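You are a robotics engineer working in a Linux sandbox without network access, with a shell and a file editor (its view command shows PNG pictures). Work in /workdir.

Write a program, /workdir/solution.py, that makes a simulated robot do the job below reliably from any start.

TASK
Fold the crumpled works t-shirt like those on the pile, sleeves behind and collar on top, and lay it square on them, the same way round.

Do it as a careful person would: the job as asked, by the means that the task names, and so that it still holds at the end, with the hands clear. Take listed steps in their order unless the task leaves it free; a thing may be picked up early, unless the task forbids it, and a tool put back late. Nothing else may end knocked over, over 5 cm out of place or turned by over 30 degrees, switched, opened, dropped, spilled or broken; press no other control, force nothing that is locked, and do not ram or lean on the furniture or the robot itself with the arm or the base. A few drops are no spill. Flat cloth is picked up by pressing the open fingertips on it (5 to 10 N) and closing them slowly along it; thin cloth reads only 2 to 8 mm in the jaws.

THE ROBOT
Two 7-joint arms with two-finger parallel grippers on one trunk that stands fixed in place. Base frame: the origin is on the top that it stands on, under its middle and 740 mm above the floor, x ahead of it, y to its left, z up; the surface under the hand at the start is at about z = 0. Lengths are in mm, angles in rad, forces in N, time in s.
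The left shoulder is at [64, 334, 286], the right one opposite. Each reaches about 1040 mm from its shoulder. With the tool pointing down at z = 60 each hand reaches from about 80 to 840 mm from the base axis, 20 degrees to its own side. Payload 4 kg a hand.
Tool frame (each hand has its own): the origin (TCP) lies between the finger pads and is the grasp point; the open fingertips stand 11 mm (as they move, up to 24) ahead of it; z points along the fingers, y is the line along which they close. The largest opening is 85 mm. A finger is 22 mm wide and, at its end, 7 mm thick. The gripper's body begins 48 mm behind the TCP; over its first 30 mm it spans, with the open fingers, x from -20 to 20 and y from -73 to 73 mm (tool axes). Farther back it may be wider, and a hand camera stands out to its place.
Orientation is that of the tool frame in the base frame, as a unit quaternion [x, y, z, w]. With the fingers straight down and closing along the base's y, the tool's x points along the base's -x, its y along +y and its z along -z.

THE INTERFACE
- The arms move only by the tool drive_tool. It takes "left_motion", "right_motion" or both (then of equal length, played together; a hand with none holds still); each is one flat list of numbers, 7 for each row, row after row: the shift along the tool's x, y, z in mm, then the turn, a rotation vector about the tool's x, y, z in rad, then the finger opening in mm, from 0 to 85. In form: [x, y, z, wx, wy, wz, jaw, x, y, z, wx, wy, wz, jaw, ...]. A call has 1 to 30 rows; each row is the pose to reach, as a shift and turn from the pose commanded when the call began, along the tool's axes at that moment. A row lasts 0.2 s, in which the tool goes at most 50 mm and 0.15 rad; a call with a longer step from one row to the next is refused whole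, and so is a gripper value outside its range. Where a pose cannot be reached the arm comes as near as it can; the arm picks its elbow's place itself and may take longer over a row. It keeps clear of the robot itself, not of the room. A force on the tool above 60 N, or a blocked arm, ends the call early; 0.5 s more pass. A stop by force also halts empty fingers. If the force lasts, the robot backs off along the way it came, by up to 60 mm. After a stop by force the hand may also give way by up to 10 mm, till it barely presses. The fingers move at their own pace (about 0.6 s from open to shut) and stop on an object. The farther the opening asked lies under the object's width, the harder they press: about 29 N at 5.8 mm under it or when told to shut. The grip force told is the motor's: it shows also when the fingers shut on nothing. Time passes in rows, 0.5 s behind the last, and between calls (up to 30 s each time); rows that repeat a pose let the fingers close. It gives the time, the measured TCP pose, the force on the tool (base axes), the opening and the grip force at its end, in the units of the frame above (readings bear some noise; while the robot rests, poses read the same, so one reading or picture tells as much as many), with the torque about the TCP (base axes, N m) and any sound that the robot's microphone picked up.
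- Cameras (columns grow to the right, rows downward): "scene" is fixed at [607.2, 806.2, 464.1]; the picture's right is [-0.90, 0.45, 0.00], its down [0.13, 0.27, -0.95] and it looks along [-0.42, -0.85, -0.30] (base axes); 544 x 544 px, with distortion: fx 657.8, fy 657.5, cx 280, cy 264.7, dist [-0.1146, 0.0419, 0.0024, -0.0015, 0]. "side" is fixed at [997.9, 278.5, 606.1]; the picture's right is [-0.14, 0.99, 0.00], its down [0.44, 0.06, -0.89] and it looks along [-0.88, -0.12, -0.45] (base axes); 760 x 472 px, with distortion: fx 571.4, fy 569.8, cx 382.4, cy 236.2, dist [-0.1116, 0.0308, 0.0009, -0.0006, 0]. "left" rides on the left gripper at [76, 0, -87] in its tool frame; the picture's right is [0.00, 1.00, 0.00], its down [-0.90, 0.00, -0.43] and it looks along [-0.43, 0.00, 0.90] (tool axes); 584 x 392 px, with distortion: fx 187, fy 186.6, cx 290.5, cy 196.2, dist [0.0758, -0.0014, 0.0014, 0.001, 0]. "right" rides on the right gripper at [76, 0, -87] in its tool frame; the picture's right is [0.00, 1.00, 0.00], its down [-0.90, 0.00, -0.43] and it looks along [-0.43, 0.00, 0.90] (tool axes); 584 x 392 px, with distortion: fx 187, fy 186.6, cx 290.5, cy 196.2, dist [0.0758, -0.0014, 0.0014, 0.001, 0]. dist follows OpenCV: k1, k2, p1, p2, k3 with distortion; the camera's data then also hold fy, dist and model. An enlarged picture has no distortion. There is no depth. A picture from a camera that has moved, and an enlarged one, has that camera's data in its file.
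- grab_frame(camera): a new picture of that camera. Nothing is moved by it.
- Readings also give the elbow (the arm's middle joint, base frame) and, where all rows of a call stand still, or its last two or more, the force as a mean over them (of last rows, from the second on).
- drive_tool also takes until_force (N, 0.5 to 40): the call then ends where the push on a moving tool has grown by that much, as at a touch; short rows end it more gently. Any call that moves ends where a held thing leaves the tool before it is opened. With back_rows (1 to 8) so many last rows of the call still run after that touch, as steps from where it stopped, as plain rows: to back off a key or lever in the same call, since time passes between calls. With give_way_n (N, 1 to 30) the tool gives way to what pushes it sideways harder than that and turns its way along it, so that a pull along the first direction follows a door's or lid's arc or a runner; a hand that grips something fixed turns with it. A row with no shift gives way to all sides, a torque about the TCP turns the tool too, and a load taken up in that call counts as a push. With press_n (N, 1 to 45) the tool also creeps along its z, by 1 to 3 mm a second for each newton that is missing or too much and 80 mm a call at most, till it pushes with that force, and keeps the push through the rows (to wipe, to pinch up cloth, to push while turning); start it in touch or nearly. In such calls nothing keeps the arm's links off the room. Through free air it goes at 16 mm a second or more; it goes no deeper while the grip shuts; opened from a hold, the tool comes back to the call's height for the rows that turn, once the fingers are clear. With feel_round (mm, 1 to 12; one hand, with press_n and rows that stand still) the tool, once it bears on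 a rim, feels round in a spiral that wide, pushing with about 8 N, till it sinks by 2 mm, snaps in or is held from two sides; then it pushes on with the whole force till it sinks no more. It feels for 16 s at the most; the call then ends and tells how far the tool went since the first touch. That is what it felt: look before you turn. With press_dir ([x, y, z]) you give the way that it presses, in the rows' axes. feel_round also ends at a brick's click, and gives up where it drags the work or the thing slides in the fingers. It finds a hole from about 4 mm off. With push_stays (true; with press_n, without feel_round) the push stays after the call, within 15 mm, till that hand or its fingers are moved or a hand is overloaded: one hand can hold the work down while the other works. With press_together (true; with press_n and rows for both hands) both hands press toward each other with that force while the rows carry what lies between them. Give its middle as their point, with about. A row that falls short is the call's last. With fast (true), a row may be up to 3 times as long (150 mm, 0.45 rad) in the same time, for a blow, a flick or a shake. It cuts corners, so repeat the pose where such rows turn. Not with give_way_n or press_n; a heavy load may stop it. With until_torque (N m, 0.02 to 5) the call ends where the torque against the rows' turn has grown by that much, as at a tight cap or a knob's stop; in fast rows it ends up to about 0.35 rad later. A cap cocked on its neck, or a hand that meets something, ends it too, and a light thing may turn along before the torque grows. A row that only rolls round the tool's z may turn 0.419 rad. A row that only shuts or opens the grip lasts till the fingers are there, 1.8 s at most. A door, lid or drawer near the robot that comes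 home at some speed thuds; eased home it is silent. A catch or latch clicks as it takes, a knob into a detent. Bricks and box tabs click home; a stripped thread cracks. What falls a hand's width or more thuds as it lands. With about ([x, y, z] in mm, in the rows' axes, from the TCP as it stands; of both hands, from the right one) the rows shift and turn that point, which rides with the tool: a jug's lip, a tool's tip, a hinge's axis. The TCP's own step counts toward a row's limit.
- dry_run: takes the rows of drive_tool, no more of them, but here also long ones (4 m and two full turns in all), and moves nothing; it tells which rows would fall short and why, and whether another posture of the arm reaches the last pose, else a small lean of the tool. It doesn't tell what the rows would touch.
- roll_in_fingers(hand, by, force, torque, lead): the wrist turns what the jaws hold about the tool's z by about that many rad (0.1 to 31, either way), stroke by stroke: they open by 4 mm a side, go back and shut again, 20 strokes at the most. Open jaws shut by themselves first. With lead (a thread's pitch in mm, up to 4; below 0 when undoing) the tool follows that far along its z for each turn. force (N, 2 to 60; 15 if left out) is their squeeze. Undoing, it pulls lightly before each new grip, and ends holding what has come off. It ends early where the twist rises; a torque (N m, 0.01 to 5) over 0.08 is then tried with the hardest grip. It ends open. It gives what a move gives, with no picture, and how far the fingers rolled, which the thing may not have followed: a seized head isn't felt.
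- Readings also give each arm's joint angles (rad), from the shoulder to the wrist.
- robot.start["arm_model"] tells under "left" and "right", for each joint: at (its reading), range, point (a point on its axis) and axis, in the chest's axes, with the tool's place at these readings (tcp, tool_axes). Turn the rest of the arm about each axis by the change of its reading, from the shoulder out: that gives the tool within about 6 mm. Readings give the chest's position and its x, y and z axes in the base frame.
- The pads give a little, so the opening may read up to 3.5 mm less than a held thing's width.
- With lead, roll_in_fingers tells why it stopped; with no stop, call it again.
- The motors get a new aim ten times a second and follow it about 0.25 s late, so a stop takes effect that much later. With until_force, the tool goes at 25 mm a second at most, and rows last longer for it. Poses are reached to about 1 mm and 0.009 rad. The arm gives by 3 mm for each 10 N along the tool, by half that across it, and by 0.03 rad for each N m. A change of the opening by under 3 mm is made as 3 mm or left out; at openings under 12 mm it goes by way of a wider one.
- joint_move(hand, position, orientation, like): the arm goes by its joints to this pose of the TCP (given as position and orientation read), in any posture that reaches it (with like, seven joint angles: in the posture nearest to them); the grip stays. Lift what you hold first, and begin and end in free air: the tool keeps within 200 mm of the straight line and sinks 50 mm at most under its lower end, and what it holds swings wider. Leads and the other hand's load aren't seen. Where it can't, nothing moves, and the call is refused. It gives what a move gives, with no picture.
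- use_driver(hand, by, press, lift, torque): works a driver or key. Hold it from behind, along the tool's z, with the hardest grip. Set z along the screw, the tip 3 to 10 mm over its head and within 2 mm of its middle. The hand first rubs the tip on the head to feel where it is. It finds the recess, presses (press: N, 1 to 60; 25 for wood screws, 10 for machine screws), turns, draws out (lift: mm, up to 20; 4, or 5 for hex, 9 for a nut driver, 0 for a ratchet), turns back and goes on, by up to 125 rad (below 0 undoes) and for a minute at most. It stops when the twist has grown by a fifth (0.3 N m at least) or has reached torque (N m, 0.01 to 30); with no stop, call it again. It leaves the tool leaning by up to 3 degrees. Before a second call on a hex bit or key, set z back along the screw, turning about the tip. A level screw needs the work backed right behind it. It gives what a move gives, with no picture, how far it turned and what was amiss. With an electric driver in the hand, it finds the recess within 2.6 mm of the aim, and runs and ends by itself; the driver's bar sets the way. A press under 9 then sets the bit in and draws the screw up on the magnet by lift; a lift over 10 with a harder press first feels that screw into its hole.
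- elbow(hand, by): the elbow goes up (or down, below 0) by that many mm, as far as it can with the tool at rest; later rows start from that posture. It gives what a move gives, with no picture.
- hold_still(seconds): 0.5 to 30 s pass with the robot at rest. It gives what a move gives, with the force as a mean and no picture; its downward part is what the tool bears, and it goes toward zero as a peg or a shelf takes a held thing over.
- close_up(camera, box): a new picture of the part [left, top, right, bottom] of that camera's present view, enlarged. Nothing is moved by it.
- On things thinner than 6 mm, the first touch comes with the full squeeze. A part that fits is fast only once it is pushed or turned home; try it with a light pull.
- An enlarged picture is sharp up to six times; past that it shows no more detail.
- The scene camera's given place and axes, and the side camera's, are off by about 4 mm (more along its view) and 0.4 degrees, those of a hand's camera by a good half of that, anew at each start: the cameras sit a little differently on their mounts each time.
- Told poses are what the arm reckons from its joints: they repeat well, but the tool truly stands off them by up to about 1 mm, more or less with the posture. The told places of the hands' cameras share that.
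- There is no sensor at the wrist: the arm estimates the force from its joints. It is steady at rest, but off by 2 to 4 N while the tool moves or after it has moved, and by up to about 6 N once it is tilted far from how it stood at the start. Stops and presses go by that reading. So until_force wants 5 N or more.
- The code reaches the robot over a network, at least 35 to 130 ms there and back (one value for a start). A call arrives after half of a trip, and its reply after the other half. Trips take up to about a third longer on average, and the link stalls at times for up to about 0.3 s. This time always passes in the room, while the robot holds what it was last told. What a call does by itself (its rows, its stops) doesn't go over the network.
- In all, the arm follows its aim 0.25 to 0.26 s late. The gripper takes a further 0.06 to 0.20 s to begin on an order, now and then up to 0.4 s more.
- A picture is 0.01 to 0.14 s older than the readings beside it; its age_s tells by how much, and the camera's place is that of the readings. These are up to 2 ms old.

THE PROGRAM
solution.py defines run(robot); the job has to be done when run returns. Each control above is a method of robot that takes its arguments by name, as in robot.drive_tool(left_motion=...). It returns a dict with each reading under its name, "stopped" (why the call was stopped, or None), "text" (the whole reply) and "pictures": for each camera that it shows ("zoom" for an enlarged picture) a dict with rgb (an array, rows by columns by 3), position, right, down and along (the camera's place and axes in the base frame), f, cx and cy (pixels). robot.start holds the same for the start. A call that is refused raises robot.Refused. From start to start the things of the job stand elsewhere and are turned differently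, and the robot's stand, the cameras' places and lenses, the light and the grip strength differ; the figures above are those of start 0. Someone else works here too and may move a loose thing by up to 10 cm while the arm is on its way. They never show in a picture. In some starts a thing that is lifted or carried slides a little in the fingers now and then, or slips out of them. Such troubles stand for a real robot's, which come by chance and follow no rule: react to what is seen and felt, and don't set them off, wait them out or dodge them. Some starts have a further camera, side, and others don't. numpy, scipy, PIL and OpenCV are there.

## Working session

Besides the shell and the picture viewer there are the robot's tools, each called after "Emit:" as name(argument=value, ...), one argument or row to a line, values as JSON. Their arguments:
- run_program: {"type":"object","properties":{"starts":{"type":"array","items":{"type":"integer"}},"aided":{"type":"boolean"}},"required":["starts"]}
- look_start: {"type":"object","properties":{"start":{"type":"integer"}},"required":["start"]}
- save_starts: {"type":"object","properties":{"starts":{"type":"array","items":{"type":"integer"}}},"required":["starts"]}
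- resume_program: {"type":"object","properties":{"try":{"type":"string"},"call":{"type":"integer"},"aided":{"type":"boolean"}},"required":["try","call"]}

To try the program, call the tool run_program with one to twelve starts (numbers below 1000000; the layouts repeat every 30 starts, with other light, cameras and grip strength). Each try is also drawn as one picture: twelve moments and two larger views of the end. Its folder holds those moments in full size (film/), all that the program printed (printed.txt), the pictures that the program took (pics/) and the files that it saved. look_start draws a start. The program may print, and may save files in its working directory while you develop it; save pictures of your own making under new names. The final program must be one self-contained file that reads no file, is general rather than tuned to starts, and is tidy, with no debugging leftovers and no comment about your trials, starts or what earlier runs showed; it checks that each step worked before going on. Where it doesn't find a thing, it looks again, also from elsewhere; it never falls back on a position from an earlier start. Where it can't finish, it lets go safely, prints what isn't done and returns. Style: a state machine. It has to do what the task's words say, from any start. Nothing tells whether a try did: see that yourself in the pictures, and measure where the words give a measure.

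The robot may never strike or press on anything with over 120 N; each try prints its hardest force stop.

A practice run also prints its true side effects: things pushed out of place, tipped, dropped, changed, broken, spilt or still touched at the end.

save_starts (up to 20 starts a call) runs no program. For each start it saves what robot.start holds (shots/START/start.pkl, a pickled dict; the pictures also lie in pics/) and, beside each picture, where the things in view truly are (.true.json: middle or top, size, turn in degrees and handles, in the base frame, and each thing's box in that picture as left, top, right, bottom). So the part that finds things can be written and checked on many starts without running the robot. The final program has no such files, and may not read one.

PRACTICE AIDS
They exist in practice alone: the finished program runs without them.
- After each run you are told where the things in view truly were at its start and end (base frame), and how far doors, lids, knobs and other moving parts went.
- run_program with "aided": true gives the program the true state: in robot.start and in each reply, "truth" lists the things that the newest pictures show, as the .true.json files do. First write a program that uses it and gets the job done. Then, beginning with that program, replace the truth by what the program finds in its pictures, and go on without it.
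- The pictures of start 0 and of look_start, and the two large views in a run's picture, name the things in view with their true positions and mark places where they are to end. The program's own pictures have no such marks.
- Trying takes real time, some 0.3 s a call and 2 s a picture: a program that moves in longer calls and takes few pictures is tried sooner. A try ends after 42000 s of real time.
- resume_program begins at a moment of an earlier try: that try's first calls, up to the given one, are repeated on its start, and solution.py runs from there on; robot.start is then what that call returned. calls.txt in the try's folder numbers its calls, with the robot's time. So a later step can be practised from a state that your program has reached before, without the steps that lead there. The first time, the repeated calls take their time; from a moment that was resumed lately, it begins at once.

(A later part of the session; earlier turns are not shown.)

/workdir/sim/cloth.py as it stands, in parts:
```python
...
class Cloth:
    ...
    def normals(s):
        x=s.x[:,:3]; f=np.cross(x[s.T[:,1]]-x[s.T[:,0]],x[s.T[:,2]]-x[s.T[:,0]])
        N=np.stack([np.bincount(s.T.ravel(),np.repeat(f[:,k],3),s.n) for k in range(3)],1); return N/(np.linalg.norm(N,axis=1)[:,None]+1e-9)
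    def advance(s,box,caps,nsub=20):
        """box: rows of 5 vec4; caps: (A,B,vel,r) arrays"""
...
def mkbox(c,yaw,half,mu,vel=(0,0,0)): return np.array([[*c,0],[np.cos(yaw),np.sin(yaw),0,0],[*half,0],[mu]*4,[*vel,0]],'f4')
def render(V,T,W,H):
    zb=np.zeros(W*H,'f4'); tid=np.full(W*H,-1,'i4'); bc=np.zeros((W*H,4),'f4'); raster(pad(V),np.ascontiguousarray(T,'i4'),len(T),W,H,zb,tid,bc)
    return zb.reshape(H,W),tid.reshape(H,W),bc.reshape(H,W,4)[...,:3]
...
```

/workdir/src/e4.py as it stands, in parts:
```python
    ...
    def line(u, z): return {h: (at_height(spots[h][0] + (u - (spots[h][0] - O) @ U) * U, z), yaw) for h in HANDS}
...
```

```bash
cd /workdir; sed -n 168,220p sim/mock.py; echo; cat src/base0.py | head -80; cat pk.py mont.py sheet.py geo.py
```

```text
            V,T=tube(a[i],b[i],rr[i]*(.85 if i>3 and (i-4)%9>2 else 1)); Vs.append(V); Ts.append(T+n); n+=len(V); col.append(np.tile((50,52,68) if i<4 else (205,205,205) if (i-4)%9<3 else (40,40,40),(len(T),1)))
        U=A([np.cos(s.pa),np.sin(s.pa),0]); Vv=np.cross(Z,U); gu,gv=np.meshgrid(np.r_[-143,np.linspace(-143,143,21),143],np.r_[-1,np.linspace(-1,1,15),1]); top=np.where(abs(gu)>85,186-(abs(gu)-85)*.33,186-20*np.sqrt(np.maximum(0,1-(gu/85)**2)))
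        gv=np.where(gv>0,gv*top,gv*186); gz=np.zeros(gu.shape); gz[1:-1,1:-1]=37; V=(pile+gu[...,None]*U+gv[...,None]*Vv+gz[...,None]*Z).reshape(-1,3); i=(np.arange(16)[:,None]*23+np.arange(22)).ravel()
        T=np.vstack([np.c_[i,i+1,i+24],np.c_[i,i+24,i+23]]); Vs.append(V); Ts.append(T+n); col.append(np.tile([58,85,145],(len(T),1)))
        V=np.vstack(Vs); T=np.vstack(Ts); col=np.vstack(col); uv,ok=proj(p,V); z=(V-o)@p['along']; zb,tid,bc=render(np.c_[uv,np.where(ok&(z>12),1/np.maximum(z,1),-1)],T,W,Hh)
        m=(tid>=0)&(zb*dep>1); t=tid[m]; N=np.cross(V[T[:,1]]-V[T[:,0]],V[T[:,2]]-V[T[:,0]]); N/=np.linalg.norm(N,axis=1)[:,None]+1e-9; face=((o-V[T[:,0]])*N).sum(1)>0; N[~face]*=-1
        cc=col[t].astype(float); w=bc[m]; tc=np.minimum(t,len(c.T)-1); q=(c.uv[c.T[tc],:2]*w[...,None]).sum(1); front=(t<len(c.T))&(c.panel[tc]==0)&face[t]
        isp=t>=len(T)-len(Ts[-1]); P=(V[T[t]]*w[...,None]).sum(1)-pile; q[isp]=np.c_[P@U,P@Vv-186][isp]
        lg=(abs(np.hypot(q[:,0]+60,q[:,1]+235)-24)<8)|((abs(q[:,0]-35)<60)&(abs(q[:,1]+228)<8)&(q[:,0]%10<6)); cc[lg&(front|isp)]=(200,205,220)
        cc[(front|isp)&(abs(q[:,0]-30)<52)&(abs(q[:,1]+255)<4)]=(185,135,100)
        im[m]=cc*(.72+.38*N[t]@A([.25,.15,.95]))[:,None]
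        return (cv2.GaussianBlur(im.astype('f4'),(0,0),.7)+s.rs.normal(0,2,im.shape)).clip(0,255).astype('u1')
    def picture(s,k,box=None):
        p=s.camera(k); W,Hh={'scene':(544,544),'side':(760,472)}.get(k,(584,392))
        if box is not None:
            l,t,r,b=box; g=min(W/(r-l),Hh/(b-t)); Hh-=1; p.update(f=p['f']*g,cx=W/2+(p['cx']-(l+r)/2)*g,cy=Hh/2+(p['cy']-(t+b)/2)*g)
            for x in('fy','dist','model'): p.pop(x)
        p['rgb']=s.draw(p,W,Hh); s.n+=1; cv2.imwrite(f'{s.out}/p{s.n:03d}_{k}.png',p['rgb'][...,::-1]); return p
    def grab_frame(s,camera):
        s.enter(); d={'stopped':None,'text':'','pictures':{camera:s.picture(camera)}}
        if s.aided: d['truth']=s.truth()
        return s.leave(d)
    def close_up(s,camera,box): s.enter(); return s.leave({'stopped':None,'text':'','pictures':{'zoom':s.picture(camera,box)}})
    def sheet(s,name,t0=0,t1=1e9,n=24,eye=(1500,-250,1150),at=(300,0,330),f=330,size=(300,300),cols=6):
        fr=[x for x in s.film if t0<=x[5]<=t1]; fr=[fr[int(round(i))] for i in np.linspace(0,len(fr)-1,n)]; al=A(at,float)-eye; al/=np.linalg.norm(al); r=np.cross(al,Z); r/=np.linalg.norm(r)
        p=dict(position=A(eye,float),along=al,right=r,down=np.cross(al,r),f=f*size[0]/300,cx=size[0]/2,cy=size[1]/2)
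        ims=[cv2.putText(s.draw(p,*size,x),f'{x[5]:.0f}',(3,14),0,.5,(255,0,0)) for x in fr]
        cv2.imwrite(name,np.vstack([np.hstack(ims[i:i+cols]) for i in range(0,n,cols)])[...,::-1])
if __name__=='__main__':
    import runpy,traceback,shutil
    prog=os.path.abspath(sys.argv[1]); st=int(sys.argv[2]); seed=int(sys.argv[3]); out=f'/tmp/mock/{st}_{seed}'; shutil.rmtree(out,ignore_errors=True)
    m=Mock(st,seed,out,aided='aided' in sys.argv); t0=time.time(); run=runpy.run_path(prog)['run']; m.cpu=time.process_time()
    try: run(m)
    except Exception: traceback.print_exc()
    m.wait(1.); print(f'end t={m.t:.0f} real={time.time()-t0:.0f}'); m.sheet(out+'/film.png'); m.rays={}; pickle.dump(m.__dict__,open(out+'/m.pkl','wb'))

import time, pickle
import numpy as np, cv2
from scipy.spatial.transform import Rotation as Rot, Slerp
A=np.array
def unit(v): v=A(v,float); return v/np.linalg.norm(v)
def frame(z,y):
    z=unit(z); y=A(y,float); y=unit(y-z*(y@z)); return np.column_stack([np.cross(y,z),y,z])
def down(yaw=0.): return frame([0,0,-1],[-np.sin(yaw),np.cos(yaw),0])
def aim(az,pitch,roll=0.):
    """tool pointing toward azimuth az, pitch from straight down (0) to level (pi/2); jaws close level at roll 0"""
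    return Rot.from_euler('z',az).as_matrix()@Rot.from_euler('y',-pitch).as_matrix()@down()@Rot.from_euler('z',roll).as_matrix()
def rodr(a,t):
    K=A([[0,-a[2],a[1]],[a[2],0,-a[0]],[-a[1],a[0],0]]); return np.eye(3)+np.sin(t)*K+(1-np.cos(t))*K@K
class Arm:
    def __init__(s,m,chest):
        s.q0=A(m['at']); s.lo,s.hi=A(m['range']).T; s.P=A(m['point'])+chest; s.ax=A([unit(a) for a in m['axis']])
        s.tcp=A(m['tcp'])+chest; u,_,v=np.linalg.svd(A(m['tool_axes']).T); s.R0=u@v
    def fk(s,q):
        R=np.eye(3); t=np.zeros(3); P=[]; W=[]
        for i in range(7):
            P.append(R@s.P[i]+t); W.append(R@s.ax[i]); Q=rodr(s.ax[i],q[i]-s.q0[i]); t=t+R@(s.P[i]-Q@s.P[i]); R=R@Q
        return R@s.tcp+t,R@s.R0,A(P),A(W)
    def ik(s,p,R,q,up=True,n=60):
        q=A(q,float)
        for it in range(n):
            t,Rc,P,W=s.fk(q); e=np.r_[(p-t)/300,Rot.from_matrix(R@Rc.T).as_rotvec()]
            J=np.vstack([np.cross(W,t-P).T/300,W.T]); Ji=J.T@np.linalg.inv(J@J.T+2e-3*np.eye(6)); dq=Ji@e
            if up and it<n-15: g=np.zeros(7); g[2]=-.3*q[2]; dq+=g-Ji@(J@g)
            elif np.abs(e).max()<2e-3: break
            q=np.clip(q+dq*min(1,.4/max(1e-9,np.abs(dq).max())),s.lo+.03,s.hi-.03)
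        return q,np.linalg.norm(e)
    def best(s,p,R):
        d=A(p)-s.P[1]; az=np.arctan2(d[1],d[0])*s.ax[0][2]; out=[]
        for q7 in(-2,0,2):
            for q6 in (1.,-1.):
                q,e=s.ik(A(p,float),R,[az,.4,0,1.5,0,q6,q7]); out.append((e*100+abs(q[2])+.5*abs(q[4])+.1*abs(q[6]),q,e))
        return min(out,key=lambda o:o[0])[1:]
class Bot:
    def __init__(s,robot):
        s.r=robot; s.last=robot.start; s.jaw={'left':85.,'right':85.}; s.n=0; s.t0=time.time(); s.pics={}
        if 'arm_model' in robot.start: s.arm={h:Arm(robot.start['arm_model'][h],A(robot.start['chest position'])) for h in s.jaw}
        s.truth=robot.start.get('truth',[])
    def pose(s,h): return A(s.last[h+'_position'],float),Rot.from_quat(s.last[h+'_orientation']).as_matrix()
    def shirt(s):
        return [t for t in (s.last.get('truth') or s.truth) if t['name']=='works t-shirt'][0]
    def log(s,tag):
        d=s.last
        print(f"{tag} t={d['time']} real={time.time()-s.t0:.0f} L={d['left_position']} w={d['left_width']} F={d['left_ft_force']} R={d['right_position']} w={d['right_width']} F={d['right_ft_force']} stop={d['stopped']}")
        for l in d['text'].split('\n'):
            if not l.startswith(('time','left','right','chest','truth')): print('    text:',l[:300])
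        for t in d.get('truth',[]) or []:
            if t['name']=='works t-shirt': print('   ',t['own_corners'],t['neck'],t['lies_open'])
    def rows(s,paths,**kw):
        n=max(len(p) for p in paths.values())
        for i in range(0,n,30):
            a={}
            for h,p in paths.items():
                p0,R0=s.pose(h); out=[]
                for k in range(i,min(n,i+30)):
                    q,R,j=p[min(k,len(p)-1)]
                    out+=list(R0.T@(q-p0))+list(Rot.from_matrix(R0.T@R).as_rotvec())+[j]
                    s.jaw[h]=j
                a[h+'_motion']=[float(x) for x in out]
            s.last=s.r.drive_tool(**a,**kw)
            if s.last['stopped']: print('STOP',s.last['stopped']); break
        return s.last
    def go(s,step=45.,turn=.135,jaw={},nmin=1,kw={},**ways):
        cur={h:s.pose(h) for h in ways}; paths={h:[] for h in ways}
        for k in range(max(len(w) for w in ways.values())):
            tg={}
            for h,w in ways.items():
                p,R=w[min(k,len(w)-1)]; tg[h]=(cur[h][0] if p is None else A(p,float),cur[h][1] if R is None else R)
            n=max(nmin,*[int(np.ceil(max(np.linalg.norm(tg[h][0]-cur[h][0])/step,Rot.from_matrix(cur[h][1].T@tg[h][1]).magnitude()/turn))) for h in ways])
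            for h in ways:
                w=Rot.from_matrix(cur[h][1].T@tg[h][1]).as_rotvec()
                for i in range(1,n+1):
                    paths[h].append((cur[h][0]+(tg[h][0]-cur[h][0])*i/n,cur[h][1]@Rot.from_rotvec(w*i/n).as_matrix(),jaw.get(h,s.jaw[h])))
            cur=tg
        return s.rows(paths,**kw)
    def jm(s,h,p,R):
import json,cv2,numpy as np,sys
sys.path.insert(0,'/workdir/src')
from lib import *
def pic(f):
    f=f.replace('.png',''); p=json.load(open(f+'.json')); p['rgb']=cv2.imread(f+'.png')[...,::-1].copy()
    for k in('position','right','down','along'): p[k]=np.array(p[k],float)
    return p
def ticks(im,hx,hy,pitch):
    im=np.ascontiguousarray(im[...,::-1])
    for x in range(-1000,1001,100):
        if abs(x)<=hx: cv2.putText(im,str(x),(int((x+hx)/pitch)-12,10),0,.35,(0,0,255))
        if abs(x)<=hy: cv2.putText(im,str(x),(0,int((hy-x)/pitch)+4),0,.35,(0,0,255))
        for y in range(-1000,1001,100): cv2.drawMarker(im,(int((x+hx)/pitch),int((hy-y)/pitch)),(0,0,255),0,5)
    return im
def top(f,c,a,hx,hy,pitch=1.):
    return ticks(sample(pic(f),grid(np.array(c,float),a,hx,hy,pitch)[2]),hx,hy,pitch)
def wall(f,c,a,hx,hy,pitch=1.):
    x,y,_=grid(vec(0,0,0),0,hx,hy,pitch); return ticks(sample(pic(f),np.array(c,float)+x[...,None]*heading(a)+y[...,None]*UP),hx,hy,pitch)
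import sys,cv2,glob,numpy as np
def mont(files,out='v/a.png',cols=4,w=450,h=330):
    ims=[]
    for f in files:
        im=cv2.imread(f) if isinstance(f,str) else f; k=min(w/im.shape[1],h/im.shape[0]); im=cv2.resize(im,None,fx=k,fy=k,interpolation=cv2.INTER_AREA if k<1 else cv2.INTER_CUBIC)[:h,:w]
        c=np.zeros((h,w,3),'u1'); c[:im.shape[0],:im.shape[1]]=im
        if isinstance(f,str): cv2.putText(c,f.replace('runs/','').replace('pics/','').replace('.png','').replace('start',''),(3,14),0,.45,(0,0,255))
        ims.append(c)
    while len(ims)%cols: ims.append(ims[0]*0)
    cv2.imwrite(out,np.vstack([np.hstack(ims[i:i+cols]) for i in range(0,len(ims),cols)]))
if __name__=='__main__': mont(sys.argv[2:],cols=int(sys.argv[1]),w=1800//int(sys.argv[1]),h=1260//int(sys.argv[1]))
import pickle,json,numpy as np,cv2,sys,glob
def load(s): return pickle.load(open(f'shots/{s}/start.pkl','rb'))
def truth(s):
    T={}
    for f in glob.glob(f'shots/{s}/pics/*.true.json'):
        for t in json.load(open(f))['things']:
            T[(t['name'],tuple(t['centre']))]=t
    return list(T.values())
if __name__=='__main__':
  for g in range(5):
    rows=[]
    for s in range(g*6,g*6+6):
        d=load(s); ims=[]
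        for c in ['scene','side','right','left']:
            if c in d['pictures']:
                im=d['pictures'][c]['rgb']; 
            else: im=np.zeros((472,760,3),np.uint8)
            W={'scene':300,'side':440,'right':440,'left':440}[c]
            ims.append(cv2.resize(im,(W,295),interpolation=cv2.INTER_AREA))
        r=np.hstack(ims); cv2.putText(r,str(s),(5,25),0,1,(255,0,0),2); rows.append(r)
    cv2.imwrite(f'v/sheet{g}.png',np.vstack(rows)[...,::-1])
  for s in range(30):
    d=load(s)
    print(s,list(d['pictures']),d['left_position'],d['right_position'],d['pictures']['scene']['position'], d['pictures']['side']['position'] if 'side' in d['pictures'] else '')
    for t in truth(s): print('    ',t['name'],t['centre'],t.get('size',''),t.get('yaw',''),t.get('top_z',''),t.get('lies_open',''))
import numpy as np,cv2
def proj(p,P):
    P=np.asarray(P,float); d=P-np.asarray(p['position'])
    z=d@np.asarray(p['along']); zz=np.where(z>1e-6,z,1e-6)
    x=d@np.asarray(p['right'])/zz; y=d@np.asarray(p['down'])/zz
    k=p.get('dist'); r2=x*x+y*y
    if k is not None:
        k1,k2,p1,p2,k3=k; rad=1+k1*r2+k2*r2*r2+k3*r2**3
        x,y=x*rad+2*p1*x*y+p2*(r2+2*x*x), y*rad+p1*(r2+2*y*y)+2*p2*x*y
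    u=p['f']*x+p['cx']; v=p.get('fy',p['f'])*y+p['cy']
    ok=(z>1)&(r2<(6 if p['f']<300 else 1.2))
    return np.stack([u,v],-1),ok
def ortho(p,x0,x1,y0,y1,s,z=0):
    # image: up = +x, left = +y
    X,Y=np.meshgrid(np.arange(x1,x0,-s),np.arange(y1,y0,-s),indexing='ij')
    uv,ok=proj(p,np.stack([X,Y,np.full(X.shape,z)],-1))
    uv[~ok]=-1
    return cv2.remap(p['rgb'],uv[...,0].astype('f4'),uv[...,1].astype('f4'),cv2.INTER_LINEAR)
```

View /workdir/start0/pics/000_side.png

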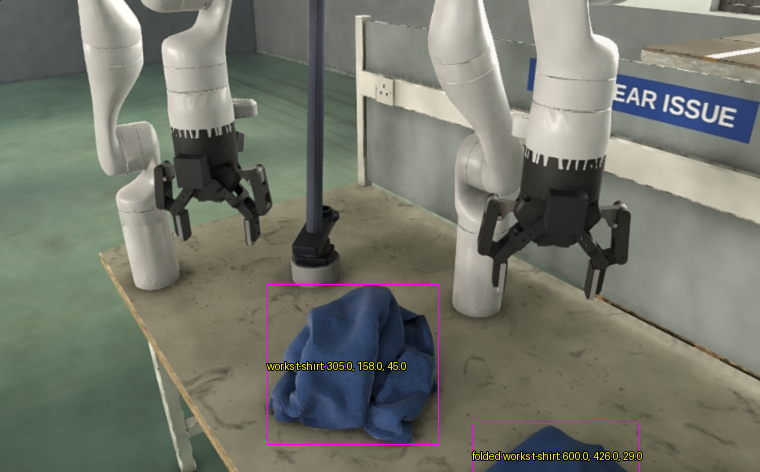

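View /workdir/start0/pics/000_scene.png

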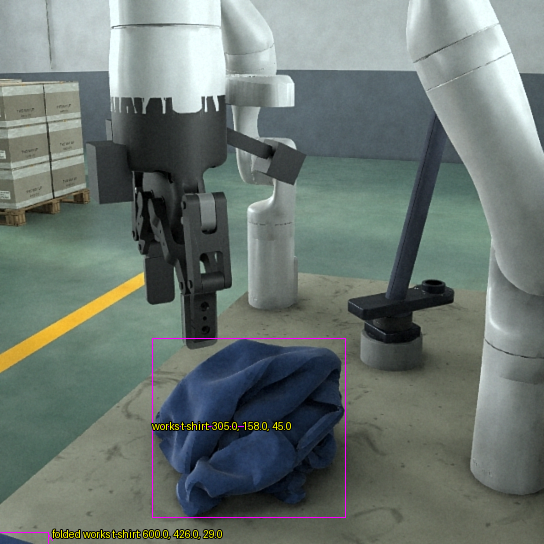

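```bash
cd /workdir; ls runs/006_start7 runs/006_start7/pics | head -80; ls runs/005_start7/pics | head -60; tail -n 60 runs/006_start7/log.txt | cut -c1-220
```

```text
runs/006_start7:
calls.txt
film
film.png
log.txt
pics
printed.txt
solution.py

runs/006_start7/pics:
000_left.json
000_left.png
000_right.json
000_right.png
000_scene.json
000_scene.png
000_side.json
000_side.png
005_left.json
005_left.png
012_right.json
012_right.png
013_left.json
013_left.png
014_side.json
014_side.png
015_scene.json
015_scene.png
019_right.json
019_right.png
020_side.json
020_side.png
021_scene.json
021_scene.png
026_right.json
026_right.png
029_side.json
029_side.png
030_scene.json
030_scene.png
031_left.json
031_left.png
032_right.json
032_right.png
039_right.json
039_right.png
040_side.json
040_side.png
041_scene.json
041_scene.png
046_right.json
046_right.png
049_side.json
049_side.png
050_scene.json
050_scene.png
051_left.json
051_left.png
052_right.json
052_right.png
054_side.json
054_side.png
055_scene.json
055_scene.png
056_left.json
056_left.png
057_right.json
057_right.png
065_left.json
065_left.png
066_right.json
066_right.png
067_side.json
067_side.png
068_scene.json
068_scene.png
069_zoom.json
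069_zoom.png
076_left.json
076_left.png
000_left.json
000_left.png
000_right.json
000_right.png
000_scene.json
000_scene.png
000_side.json
000_side.png
007_left.json
007_left.png
    l [403.7, 406.4, 259.7] err [-0.4  2.3 -0.3] w 85.1 F [0.2, 1.7, 1.0] q [-1.1, 0.98, -1.91, 1.82, 0.92, 1.7, -0.09]
    r [595.4, 211.3, 261.4] err [ 0.3 -1.9  1.4] w 85.1 F [0.6, -0.5, 1.4] q [0.72, 0.95, -0.29, 0.59, 0.26, 1.26, -1.66]
    text: left joints allow a turn about the tool's z of: [3.316, -3.84]
    text: right joints allow a turn about the tool's z of: [1.571, -4.887]
    text: stops so far: 3, the hardest at 91 N
    pinch left [404. 404.  43.] -0.79 lean 0.0
    pinch right [595. 213.  43.] -0.79 lean 0.15
down t=142.3 real=4707 stop=None
    l [403.6, 406.3, 73.0] err [-0.5  2.2  0. ] w 60.5 F [0.0, 1.6, 0.2] q [-1.04, 1.26, -1.59, 2.11, 1.29, 1.43, -0.28]
    r [595.4, 209.8, 75.0] err [ 0.3 -3.4  2. ] w 60.5 F [0.7, -0.6, 0.4] q [0.75, 1.29, -0.26, 0.37, 0.26, 1.35, -1.63]
    text: left joints allow a turn about the tool's z of: [3.491, -5.236]
    text: right joints allow a turn about the tool's z of: [1.396, -4.712]
    text: stops so far: 3, the hardest at 91 N
press t=144.2 real=4715 stop=None
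    l [403.7, 406.0, 56.6] err [0. 0. 0.] w 60.5 F [0.5, 1.7, -0.7] q [-1.03, 1.28, -1.55, 2.13, 1.33, 1.41, -0.3]
    r [596.7, 211.6, 60.4] err [0. 0. 0.] w 60.5 F [-0.1, 1.1, 1.8] q [0.75, 1.32, -0.26, 0.35, 0.26, 1.34, -1.63]
    text: left joints allow a turn about the tool's z of: [3.491, -5.236]
    text: right joints allow a turn about the tool's z of: [1.396, -4.712]
    text: stops so far: 3, the hardest at 91 N
shut t=146.0 real=4729 stop=None
    l [404.6, 407.1, 59.3] err [0. 0. 0.] w 0.0 F [0.3, 2.9, 6.5] q [-1.03, 1.28, -1.56, 2.12, 1.33, 1.41, -0.29]
    r [597.1, 211.6, 59.5] err [0. 0. 0.] w 0.0 F [-1.7, -1.2, 6.2] q [0.75, 1.32, -0.26, 0.35, 0.26, 1.34, -1.62]
    text: left joints allow a turn about the tool's z of: [3.491, -5.236]
    text: right joints allow a turn about the tool's z of: [1.396, -4.712]
    text: stops so far: 3, the hardest at 91 N
    T [[1006.0, 293.0, -703.0], [1054.0, 151.0, -735.0], [770.0, -41.0, -730.0], [1195.0, 394.0, -739.0]] [1018.0, 167.0, -738.0] 0.26 -665.0 pile [533.0, 361.0, 27.0] 48.0
hang3 t=147.7 real=4742 stop=stopped in row 2 (left hand): the held thing left the tool; the commanded pose is now the measured one
    l [416.8, 417.3, 139.2] err [0. 0. 0.] w 0.0 F [0.3, 3.3, -1.5] q [-1.07, 1.16, -1.7, 1.99, 1.14, 1.52, -0.15]
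    r [608.0, 224.8, 141.1] err [0. 0. 0.] w 0.0 F [0.6, 0.9, 1.2] q [0.74, 1.17, -0.26, 0.47, 0.26, 1.26, -1.65]
    text: left joints allow a turn about the tool's z of: [3.316, -5.061]
    text: right joints allow a turn about the tool's z of: [1.396, -4.712]
    text: stops so far: 3, the hardest at 91 N
    text: stopped in row 2 (left hand): the held thing left the tool; the commanded pose is now the measured one
hang3 again t=151.3 real=4755 stop=None
    l [405.2, 404.9, 535.9] err [ 0.4  0.1 -0.1] w 0.0 F [2.1, 2.5, 0.4] q [-1.25, 0.34, -1.67, 1.06, 0.47, 1.93, 0.59]
    r [595.4, 214.5, 534.2] err [-0.4  0.6 -1.8] w 0.0 F [1.4, 1.8, -0.9] q [0.69, 0.61, -0.3, 0.63, 0.26, 1.08, -1.67]
    text: left joints allow a turn about the tool's z of: [2.618, -4.014]
    text: right joints allow a turn about the tool's z of: [1.571, -4.887]
    text: stops so far: 3, the hardest at 91 N
    T [[1006.0, 293.0, -703.0], [1054.0, 151.0, -735.0], [770.0, -41.0, -730.0], [1195.0, 394.0, -739.0]] [1018.0, 167.0, -738.0] 0.26 -665.0 pile [533.0, 361.0, 29.0] 48.0
final t=156.5 real=4780 stop=None
    l [354.1, 354.8, 83.7] err [-0.5  0.2  0.7] w 0.0 F [2.1, 1.8, 0.4] q [-0.89, 0.73, -1.17, 2.28, 1.0, 0.83, -0.2]
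    r [545.3, 163.0, 82.1] err [-0.3 -0.7 -0.9] w 0.0 F [1.2, -0.2, 1.5] q [0.72, 1.16, -0.27, 0.64, 0.25, 1.36, -1.66]
    text: left joints allow a turn about the tool's z of: [3.665, -5.236]
    text: right joints allow a turn about the tool's z of: [1.571, -4.887]
    text: stops so far: 3, the hardest at 91 N
    T [[1006.0, 293.0, -703.0], [1054.0, 151.0, -735.0], [770.0, -41.0, -730.0], [1195.0, 394.0, -739.0]] [1018.0, 167.0, -738.0] 0.26 -665.0 pile [533.0, 361.0, 29.0] 48.0
open t=158.0 real=4788 stop=None
    l [354.5, 354.7, 83.7] err [-0.1  0.1  0.7] w 45.1 F [2.0, 1.7, 0.3] q [-0.89, 0.73, -1.17, 2.28, 1.0, 0.83, -0.19]
    r [544.8, 163.4, 81.7] err [-0.8 -0.3 -1.3] w 45.1 F [-1.6, 0.4, 1.8] q [0.72, 1.17, -0.27, 0.62, 0.25, 1.38, -1.66]
    text: left joints allow a turn about the tool's z of: [3.665, -5.236]
    text: right joints allow a turn about the tool's z of: [1.571, -4.887]
    text: stops so far: 3, the hardest at 91 N
look3 t=164.3 real=4805 stop=None
    l [544.6, 341.9, 440.4] err [0.5 0.  0.4] w 85.1 F [1.1, 2.2, 1.9] q [-0.3, 0.51, -0.62, 0.83, 0.3, 1.88, -2.52]
    r [329.1, -60.4, 329.6] err [-0.9 -0.4 -0.4] w 85.1 F [-1.0, 0.3, 1.7] q [0.22, 0.24, -0.72, 1.58, 0.16, 1.38, -0.16]
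    text: left joints allow a turn about the tool's z of: [5.76, -0.524]
    text: right joints allow a turn about the tool's z of: [2.967, -4.189]
    text: stops so far: 3, the hardest at 91 N
    T [[1006.0, 293.0, -703.0], [1054.0, 151.0, -735.0], [770.0, -41.0, -730.0], [1195.0, 394.0, -739.0]] [1018.0, 167.0, -738.0] 0.26 -665.0 pile [533.0, 361.0, 29.0] 48.0
```

View /workdir/runs/006_start7/film.png

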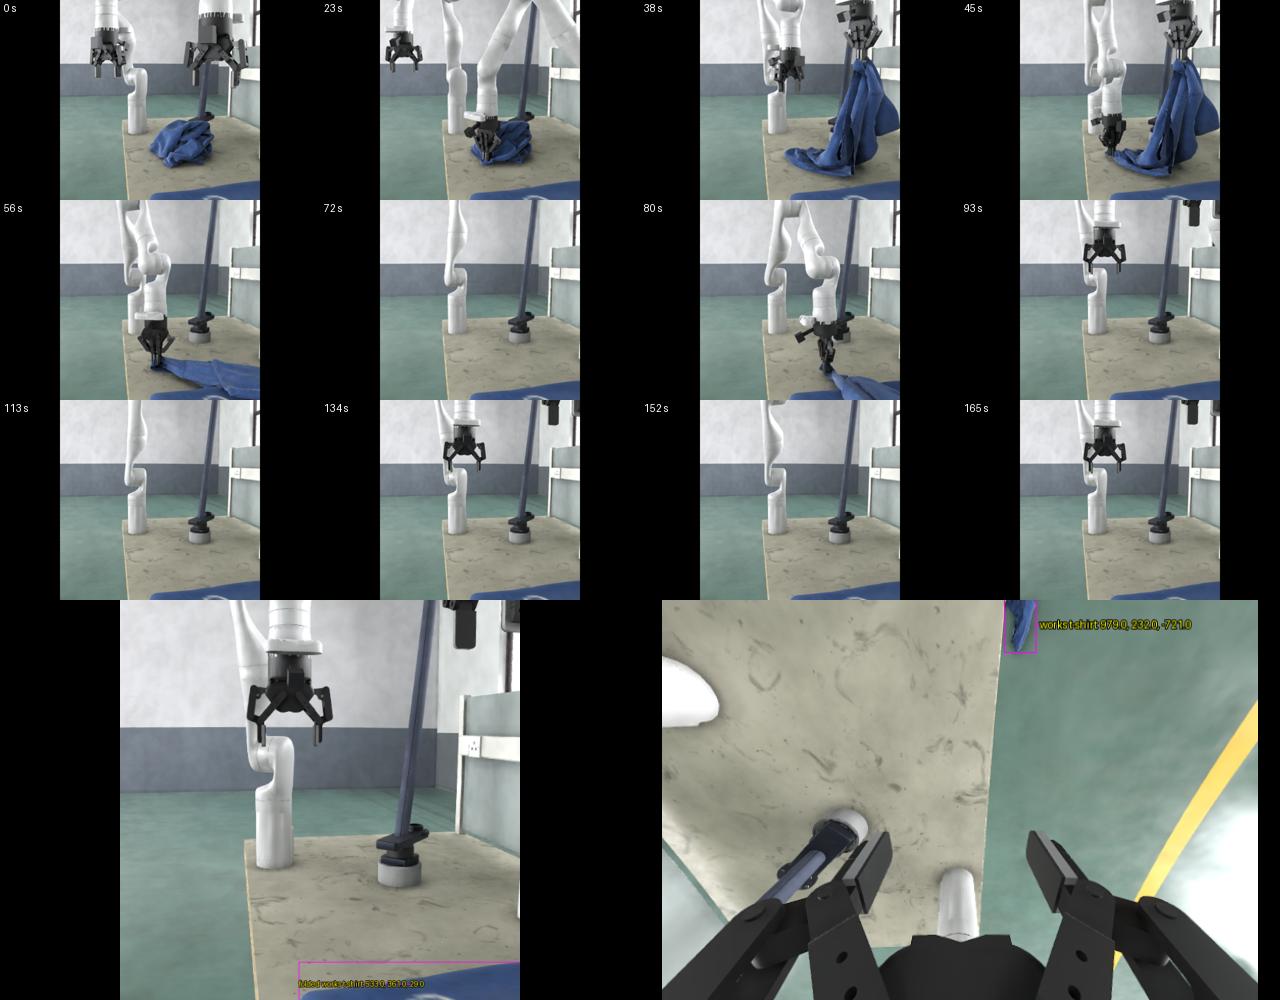

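```bash
cd /workdir; head -c 1500 runs/006_start7/calls.txt; mkdir -p ex; cat > ex/h.py <<'EOF'
import sys; sys.path[:0]=['/workdir/sim','/workdir']
from cloth import *
A=np.array
class H:
    def __init__(s,pile=True,seed=0,**kw):
        s.c=c=Cloth(**kw); c.x[:,2]+=5; s.pins={}; s.ims=[]; s.rs=np.random.RandomState(seed)
        s.box=A([mkbox((0,0,-50),0,(3000,3000,50),.4)]+([mkbox((0,0,10),0,(140,180,27),.6)] if pile else []))
    def run(s,t):
        for _ in range(int(t*100)):
            for h,(ids,off,p) in s.pins.items(): s.c.v[ids,:3]=(p+off-s.c.x[ids,:3])*100
            s.c.advance(s.box,None)
    def pinch(s,h,p,ang,jaw=50):
        c=s.c; y=A([np.cos(ang),np.sin(ang),0]); x=A([y[1],-y[0],0]); d=c.x[:,:3]-[p[0],p[1],0]
        m=(abs(d@x)<14)&(abs(d@y)<jaw/2+4); ids=np.nonzero(m)[0]
        if not len(ids): print('miss',h); return
        z0=c.x[ids,2].min()-1.5; P=A([p[0],p[1],z0]); o0=c.x[ids,:3]-P; ly=o0@y
        lay=(o0[:,2]-o0[:,2].min()); o1=np.outer(o0@x,x)+np.outer(np.sign(ly)*(1.5+lay*.5),y)+np.outer(2+np.maximum(jaw/2-abs(ly),0)*.85+lay*.5,[0,0,1])
        c.im[ids]=0
        for t in np.linspace(0,1,40): s.pins[h]=(ids,o0+(o1-o0)*t,P); s.run(.01)
        s.pins[h]=(ids,o1,P); print(h,len(ids),c.uv[ids,:2].mean(0).round())
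    def go(s,speed=240,rot=None,**w):
        n=max(len(v) for v in w.values())
        for k in range(n):
            a={h:s.pins[h][2] for h in w}; b={h:A(w[h][k],float) for h in w}; T=max(.05,max(np.linalg.norm(b[h]-a[h]) for h in w)/speed); N=int(T*100)
            from scipy.spatial.transform import Rotation as R
            Q=R.from_rotvec(A(rot[k],float)/N).as_matrix() if rot else np.eye(3)
            for t in range(N):
                for h in w:
                    ids,off,p=s.pins[h]; s.tg=getattr(s,'tg',{}); g=a[h]+(b[h]-a[h])*(t+1)/N; s.pins[h]=(ids,off@Q.T,p+(g-p)*.07)
                s.run(.01)
            if k==n-1:
                for t in range(50):
                    for h in w: ids,off,p=s.pins[h]; s.pins[h]=(ids,off,p+(b[h]-p)*.07)
                    s.run(.01)
            else:
                s.lag={h:b[h]-s.pins[h][2] for h in w}
    def open(s,*hs):
        for h in hs or list(s.pins): s.c.im[s.pins.pop(h)[0]]=1
    def snap(s,az=-np.pi/2,el=np.pi/2,span=900,ctr=None,size=300):
        c=s.c; x=c.x[:,:3]; f=A([np.cos(az)*np.cos(el),np.sin(az)*np.cos(el),np.sin(el)]); r=A([-np.sin(az),np.cos(az),0]); d=np.cross(r,f)
        ctr=(x.min(0)+x.max(0))/2 if ctr is None else A(ctr); q=x-ctr; k=size/span
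        zb,tid,bc=render(np.c_[q@r*k+size/2,q@d*k+size/2,5000+q@f],c.T,size,size)
        N=(c.normals()[c.T[tid]]*bc[...,None]).sum(-2); sh=.25+.75*np.abs(N@(f*.8+r*.4-d*.45)); uv=(c.uv[c.T[tid]]*bc[...,None]).sum(-2)
        col=A([[210,120,60],[150,150,60]])[c.panel[tid]].astype(float); col[(abs(uv[...,0])>226)]+=[-60,0,120]; col[(uv[...,1]<-635)]=(60,200,230); col[(abs(uv[...,0])<97)&(abs(uv[...,1]+200)<15)&(c.panel[tid]==0)]=255
        im=np.where(tid[...,None]>=0,col*sh[...,None],225).clip(0,255).astype('u1')
        P=A([[-140,-180,37],[140,-180,37],[140,180,37],[-140,180,37]])-ctr; cv2.polylines(im,[np.c_[P@r*k+size/2,P@d*k+size/2].astype('i4')],True,(0,0,255))
        s.ims.append(im)
    def save(s,name,cols=6):
        ims=list(s.ims)
        while len(ims)%cols: ims.append(ims[0]*0)
        cv2.imwrite(name,np.vstack([np.hstack(ims[i:i+cols]) for i in range(0,len(ims),cols)]))
EOF
cat > ex/a.py <<'EOF'
from h import *
import time; t0=time.time()
seed=int(sys.argv[1]); ang=float(sys.argv[2]); s=H(seed=seed); c=s.c
c.x[:,1]+=470+seed*3; c.x[:,2]+=45; s.run(1.2); s.snap()
def at(x,y):
    i=np.argsort(np.linalg.norm(c.uv[:,:2]-[x,y],axis=1))[:4]; return c.x[i,:3].mean(0)-[*(c.uv[i,:2].mean(0)-[x,y]),0]
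l,r=at(212,-355),at(-212,-355); s.pinch('l',l,np.pi/2); s.pinch('r',r,np.pi/2)
s.go(l=[[208,100,250],[95,180,420]],r=[[-208,100,250],[-321,180,420]]); s.run(.5); s.snap(np.pi/2,.2); s.snap(0,.1)
drop=420-c.x[:,2].min(); print('drop',drop)
s.go(l=[[95,180,drop+10],[95,-180,45]],r=[[-321,180,drop+10],[-321,-180,20]]); s.open(); s.run(.7); s.snap()
l,r=at(-137,-55),at(-137,-330); print(l,r); s.pinch('l',l,0); s.pinch('r',r,0)
l=s.pins['l'][2]; r=s.pins['r'][2]; P=lambda p,u,z:[u,p[1],z]
s.go(l=[P(l,-220,250),P(l,-115,583)],r=[P(r,-220,250),P(r,-115,583)]); s.run(.5); s.snap(0,.2); s.snap(np.pi,.2); s.snap(-np.pi/2,.1)
s.go(l=[P(l,139,290)],r=[P(r,139,290)]); s.snap(-np.pi/2,.1); s.snap(-.8,.6)
s.go(rot=[[0,-ang,0],[0,0,0]],l=[P(l,-20,130),P(l,-125,65)],r=[P(r,-20,130),P(r,-125,65)]); s.snap(-np.pi/2,.3); s.open(); s.run(1); s.snap(span=500,ctr=(0,0,0)); s.snap(np.pi/2,-np.pi/2,span=500,ctr=(0,0,0))
print(c.x[:,:3].min(0).round(),c.x[:,:3].max(0).round(),time.time()-t0); s.save(f'/workdir/v/x{seed}.png')
EOF
cd ex; python3 a.py 0 0.9 & python3 a.py 1 0 ; wait; cd ..; python3 -c "
import cv2,numpy as np
cv2.imwrite('v/a.png',np.vstack([cv2.imread(f'v/x{i}.png') for i in (0,1)]))"
```

```text
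1 6.6 s joint_move
2 16.4 s joint_move
3 16.5 s grab_frame
4 18.4 s drive_tool
5 20.2 s drive_tool
6 23.1 s drive_tool
7 28.8 s drive_tool
8 28.9 s grab_frame
9 29.0 s grab_frame
10 29.1 s grab_frame
11 29.3 s grab_frame
12 33.9 s drive_tool
13 37.8 s drive_tool
14 37.9 s grab_frame
15 38.0 s grab_frame
16 38.2 s grab_frame
17 40.1 s drive_tool
18 41.9 s drive_tool
19 45.1 s drive_tool
20 45.3 s grab_frame
21 50.4 s drive_tool
22 50.5 s grab_frame
23 50.7 s grab_frame
24 50.8 s grab_frame
25 51.0 s grab_frame
26 54.8 s drive_tool
27 55.9 s drive_tool
28 57.4 s drive_tool
29 58.6 s drive_tool
30 59.9 s drive_tool
31 60.0 s grab_frame
32 60.2 s grab_frame
33 60.3 s grab_frame
34 62.2 s drive_tool
35 64.0 s drive_tool
36 66.9 s drive_tool
37 67.0 s grab_frame
38 72.1 s drive_tool
39 72.2 s grab_frame
40 72.4 s grab_frame
41 72.5 s grab_frame
42 72.6 s grab_frame
43 74.9 s drive_tool
44 75.0 s grab_frame
45 75.2 s grab_frame
46 75.3 s grab_frame
47 75.5 s grab_frame
48 80.4 s drive_tool
49 82.8 s drive_tool
50 86.0 s drive_tool
51 92.6 s drive_tool
52 92.7 s grab_frame
53 93.1 s grab_frame
54 93.2 s grab_frame
55 93.3 s grab_frame
56 93.5 s close_up
57 96.6 s drive_tool
58 98.6 s drive_tool
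59 100.5 s drive_tool
60 107.9 s drive_tool
61 108.0 s grab_frame
62 108.2 s grab_frame
63 112.7 s drive_tool
64 112.8 s grab_frame
65 112.9 s grab_frame
66 113.1 s grab_frame
67 113.2 s grab_frame
68 116.7 s drive_tool
69 127.8 s drive_tool
70 129.1 s drive_tool
71 133.7 s drive_tool
72 133.8l 4 [ 214. -354.]
r 5 [-212. -359.]
drop 338.45938
[-238.51403868  139.89524839    2.49369168] [-230.98503754 -115.35311698   16.52549362]
l 5 [-134.  -51.]
r 15 [-132. -366.]
[-172. -206.   28.] [152. 197. 122.] 34.587122201919556
l 4 [ 214. -354.]
r 5 [-212. -359.]
drop 340.13153
[-238.69641173  147.39476011    2.53200364] [-232.24606965 -113.75269889   14.95173836]
l 5 [-134.  -51.]
r 15 [-141. -388.]
[-158. -212.   25.] [145. 203. 111.] 35.2930850982666
```

View /workdir/v/a.png

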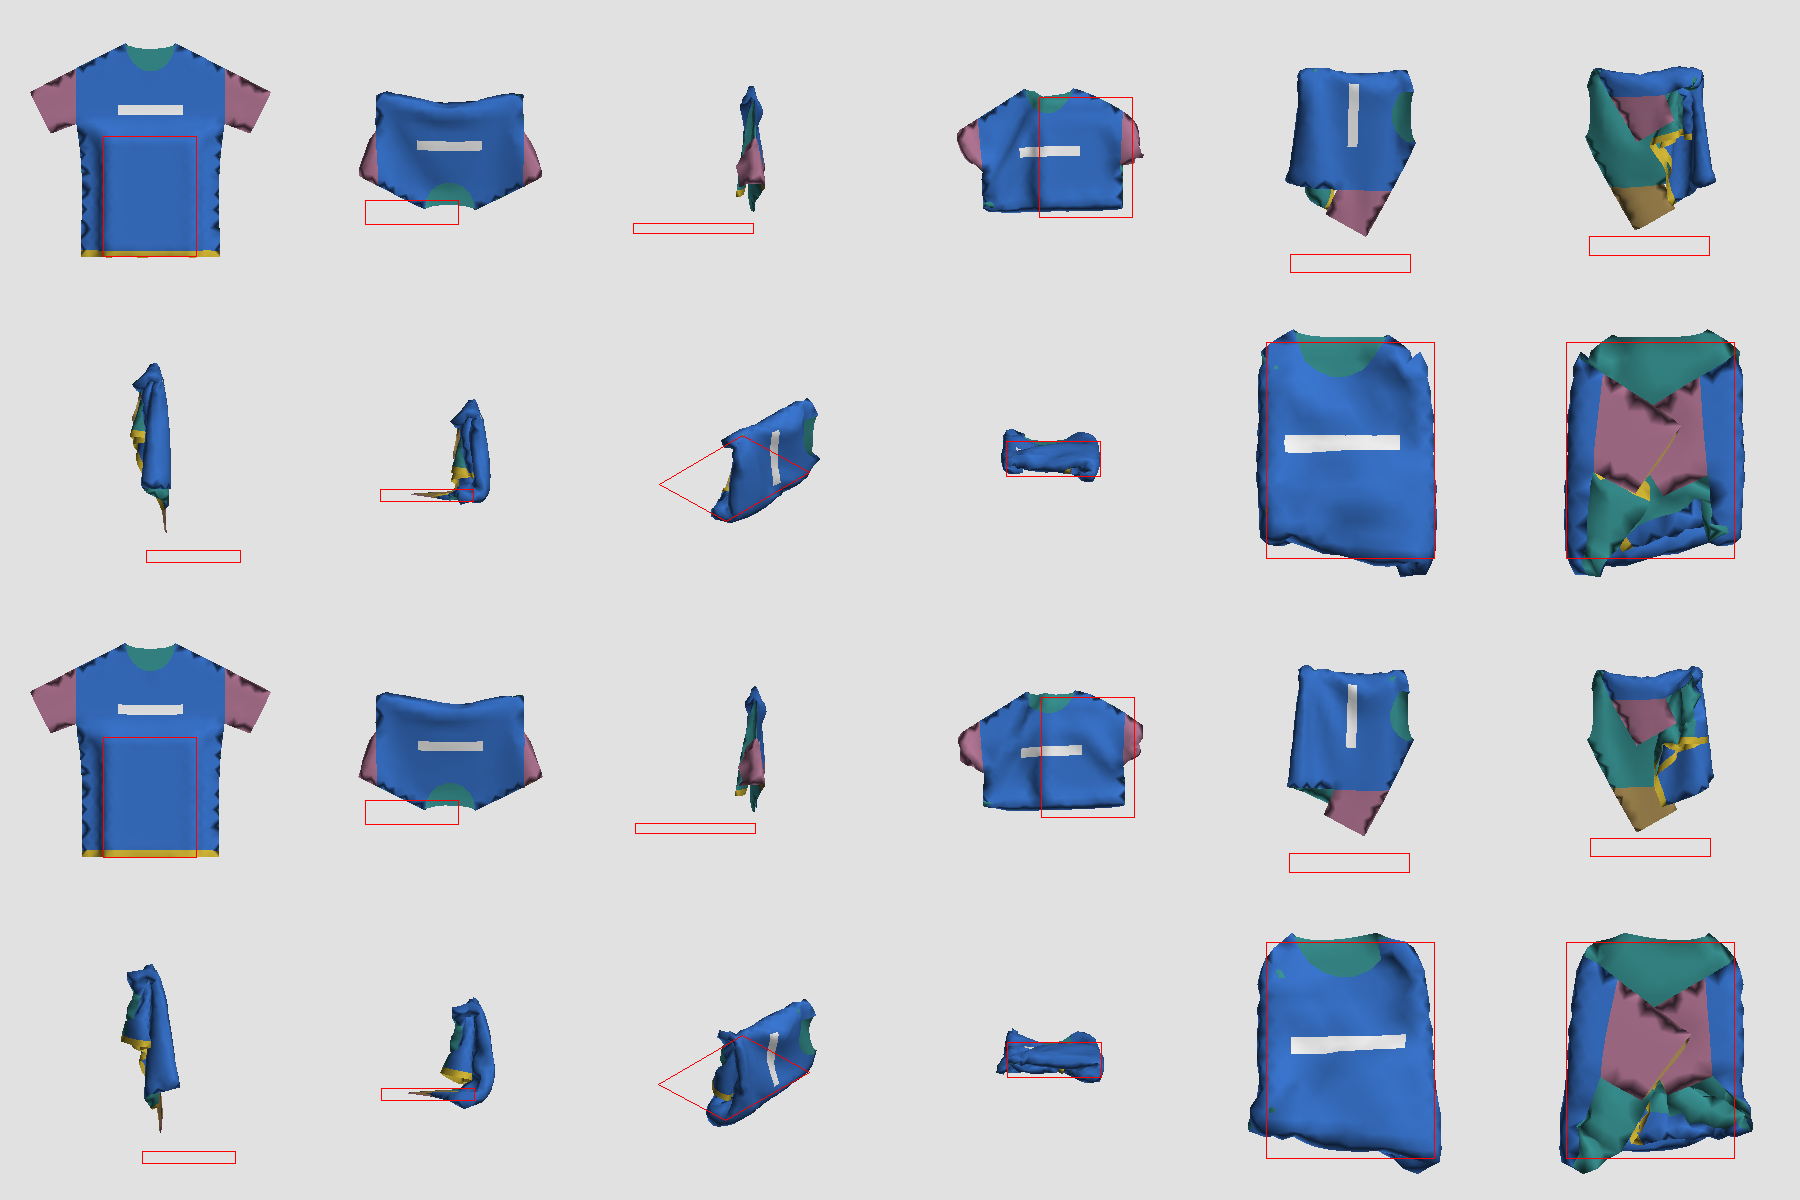

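```bash
cd /workdir/ex; cat >> h.py <<'EOF'
    def cut(s,axis=0,vals=(0,-137),span=620,ctr=(0,230),size=300):
        c=s.c; im=np.full((size,size,3),255,'u1'); k=size/span; o=1-axis
        pt=lambda p:(int(((p[o]-ctr[0])*k+size/2)*8),int((size/2-(p[2]-ctr[1])*k)*8))
        cv2.line(im,pt([-900,-900,0]),pt([900,900,0]),(0,0,0),1,16,3); cv2.rectangle(im,pt([-140,-180,0]),pt([140,180,37]),(180,180,180),1,16,3)
        for val,col in zip(vals,((200,0,0),(0,0,220),(0,150,0))):
            f=c.uv[:,axis]-val-.01
            for t in c.T:
                P=[c.x[a,:3]+(c.x[b,:3]-c.x[a,:3])*f[a]/(f[a]-f[b]) for a,b in zip(t,np.roll(t,1)) if f[a]*f[b]<0]
                if len(P)==2: cv2.line(im,pt(P[0]),pt(P[1]),col,1,16,3)
        s.ims.append(im)
    def at(s,x,y):
        c=s.c; i=np.argsort(np.linalg.norm(c.uv[:,:2]-[x,y],axis=1))[:4]; return c.x[i,:3].mean(0)-[*(c.uv[i,:2].mean(0)-[x,y]),0]
    def path(s,pts,speed=240,every=None,rot=None):
        """pts: {hand:[points]} lagged like the robot; every: (dt,fn); rot: list of absolute rotvecs per leg"""
        from scipy.spatial.transform import Rotation as R
        cur={h:s.pins[h][2].copy() for h in pts}; G=[]; r0=np.zeros(3); off0={h:s.pins[h][1] for h in pts}
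        for k in range(len(next(iter(pts.values())))):
            b={h:A(pts[h][k],float) for h in pts}; N=max(5,int(100*max(np.linalg.norm(b[h]-cur[h]) for h in pts)/speed)); r1=A(rot[k],float) if rot else r0
            G+=[({h:cur[h]+(b[h]-cur[h])*(t+1)/N for h in pts},r0+(r1-r0)*(t+1)/N) for t in range(N)]; cur=b; r0=r1
        for i,(g,r) in enumerate(G+G[-1:]*50):
            for h in pts: ids,off,p=s.pins[h]; s.pins[h]=(ids,R.from_rotvec(r).apply(off0[h]),p+(g[h]-p)*.07)
            s.run(.01)
            if every and i%int(every[0]*100)==0: every[1]()
EOF
cat > b.py <<'EOF'
from h import *
seed=int(sys.argv[1]); var=int(sys.argv[2]); s=H(seed=seed,pile=var==0); c=s.c
c.x[:,1]+=470+seed*3; c.x[:,2]+=45*(var==0); s.run(.8)
l,r=s.at(212,-355),s.at(-212,-355); s.pinch('l',l,np.pi/2); s.pinch('r',r,np.pi/2)
s.path(dict(l=[[208,100,250],[95,180,420]],r=[[-208,100,250],[-321,180,420]])); s.run(.5)
drop=420-c.x[:,2].min(); print('drop',drop)
s.path(dict(l=[[95,180,drop+10],[95,-180,45]],r=[[-321,180,drop+10],[-321,-180,20]]),every=(.27,lambda:s.cut(0,(0,-160)))); s.open(); s.run(.7); s.cut(0,(0,-160))
s.save(f'/workdir/v/x{seed}.png')
EOF
python3 b.py 0 0 & python3 b.py 1 1 ; wait; cd ..; python3 -c "
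import cv2,numpy as np
cv2.imwrite('v/a.png',np.vstack([cv2.imread(f'v/x{i}.png') for i in (0,1)]))"
```

```text
l 4 [ 214. -354.]
r 5 [-212. -359.]
drop 340.2344
l 4 [ 214. -354.]
r 4 [-215. -353.]
drop 341.39185
```

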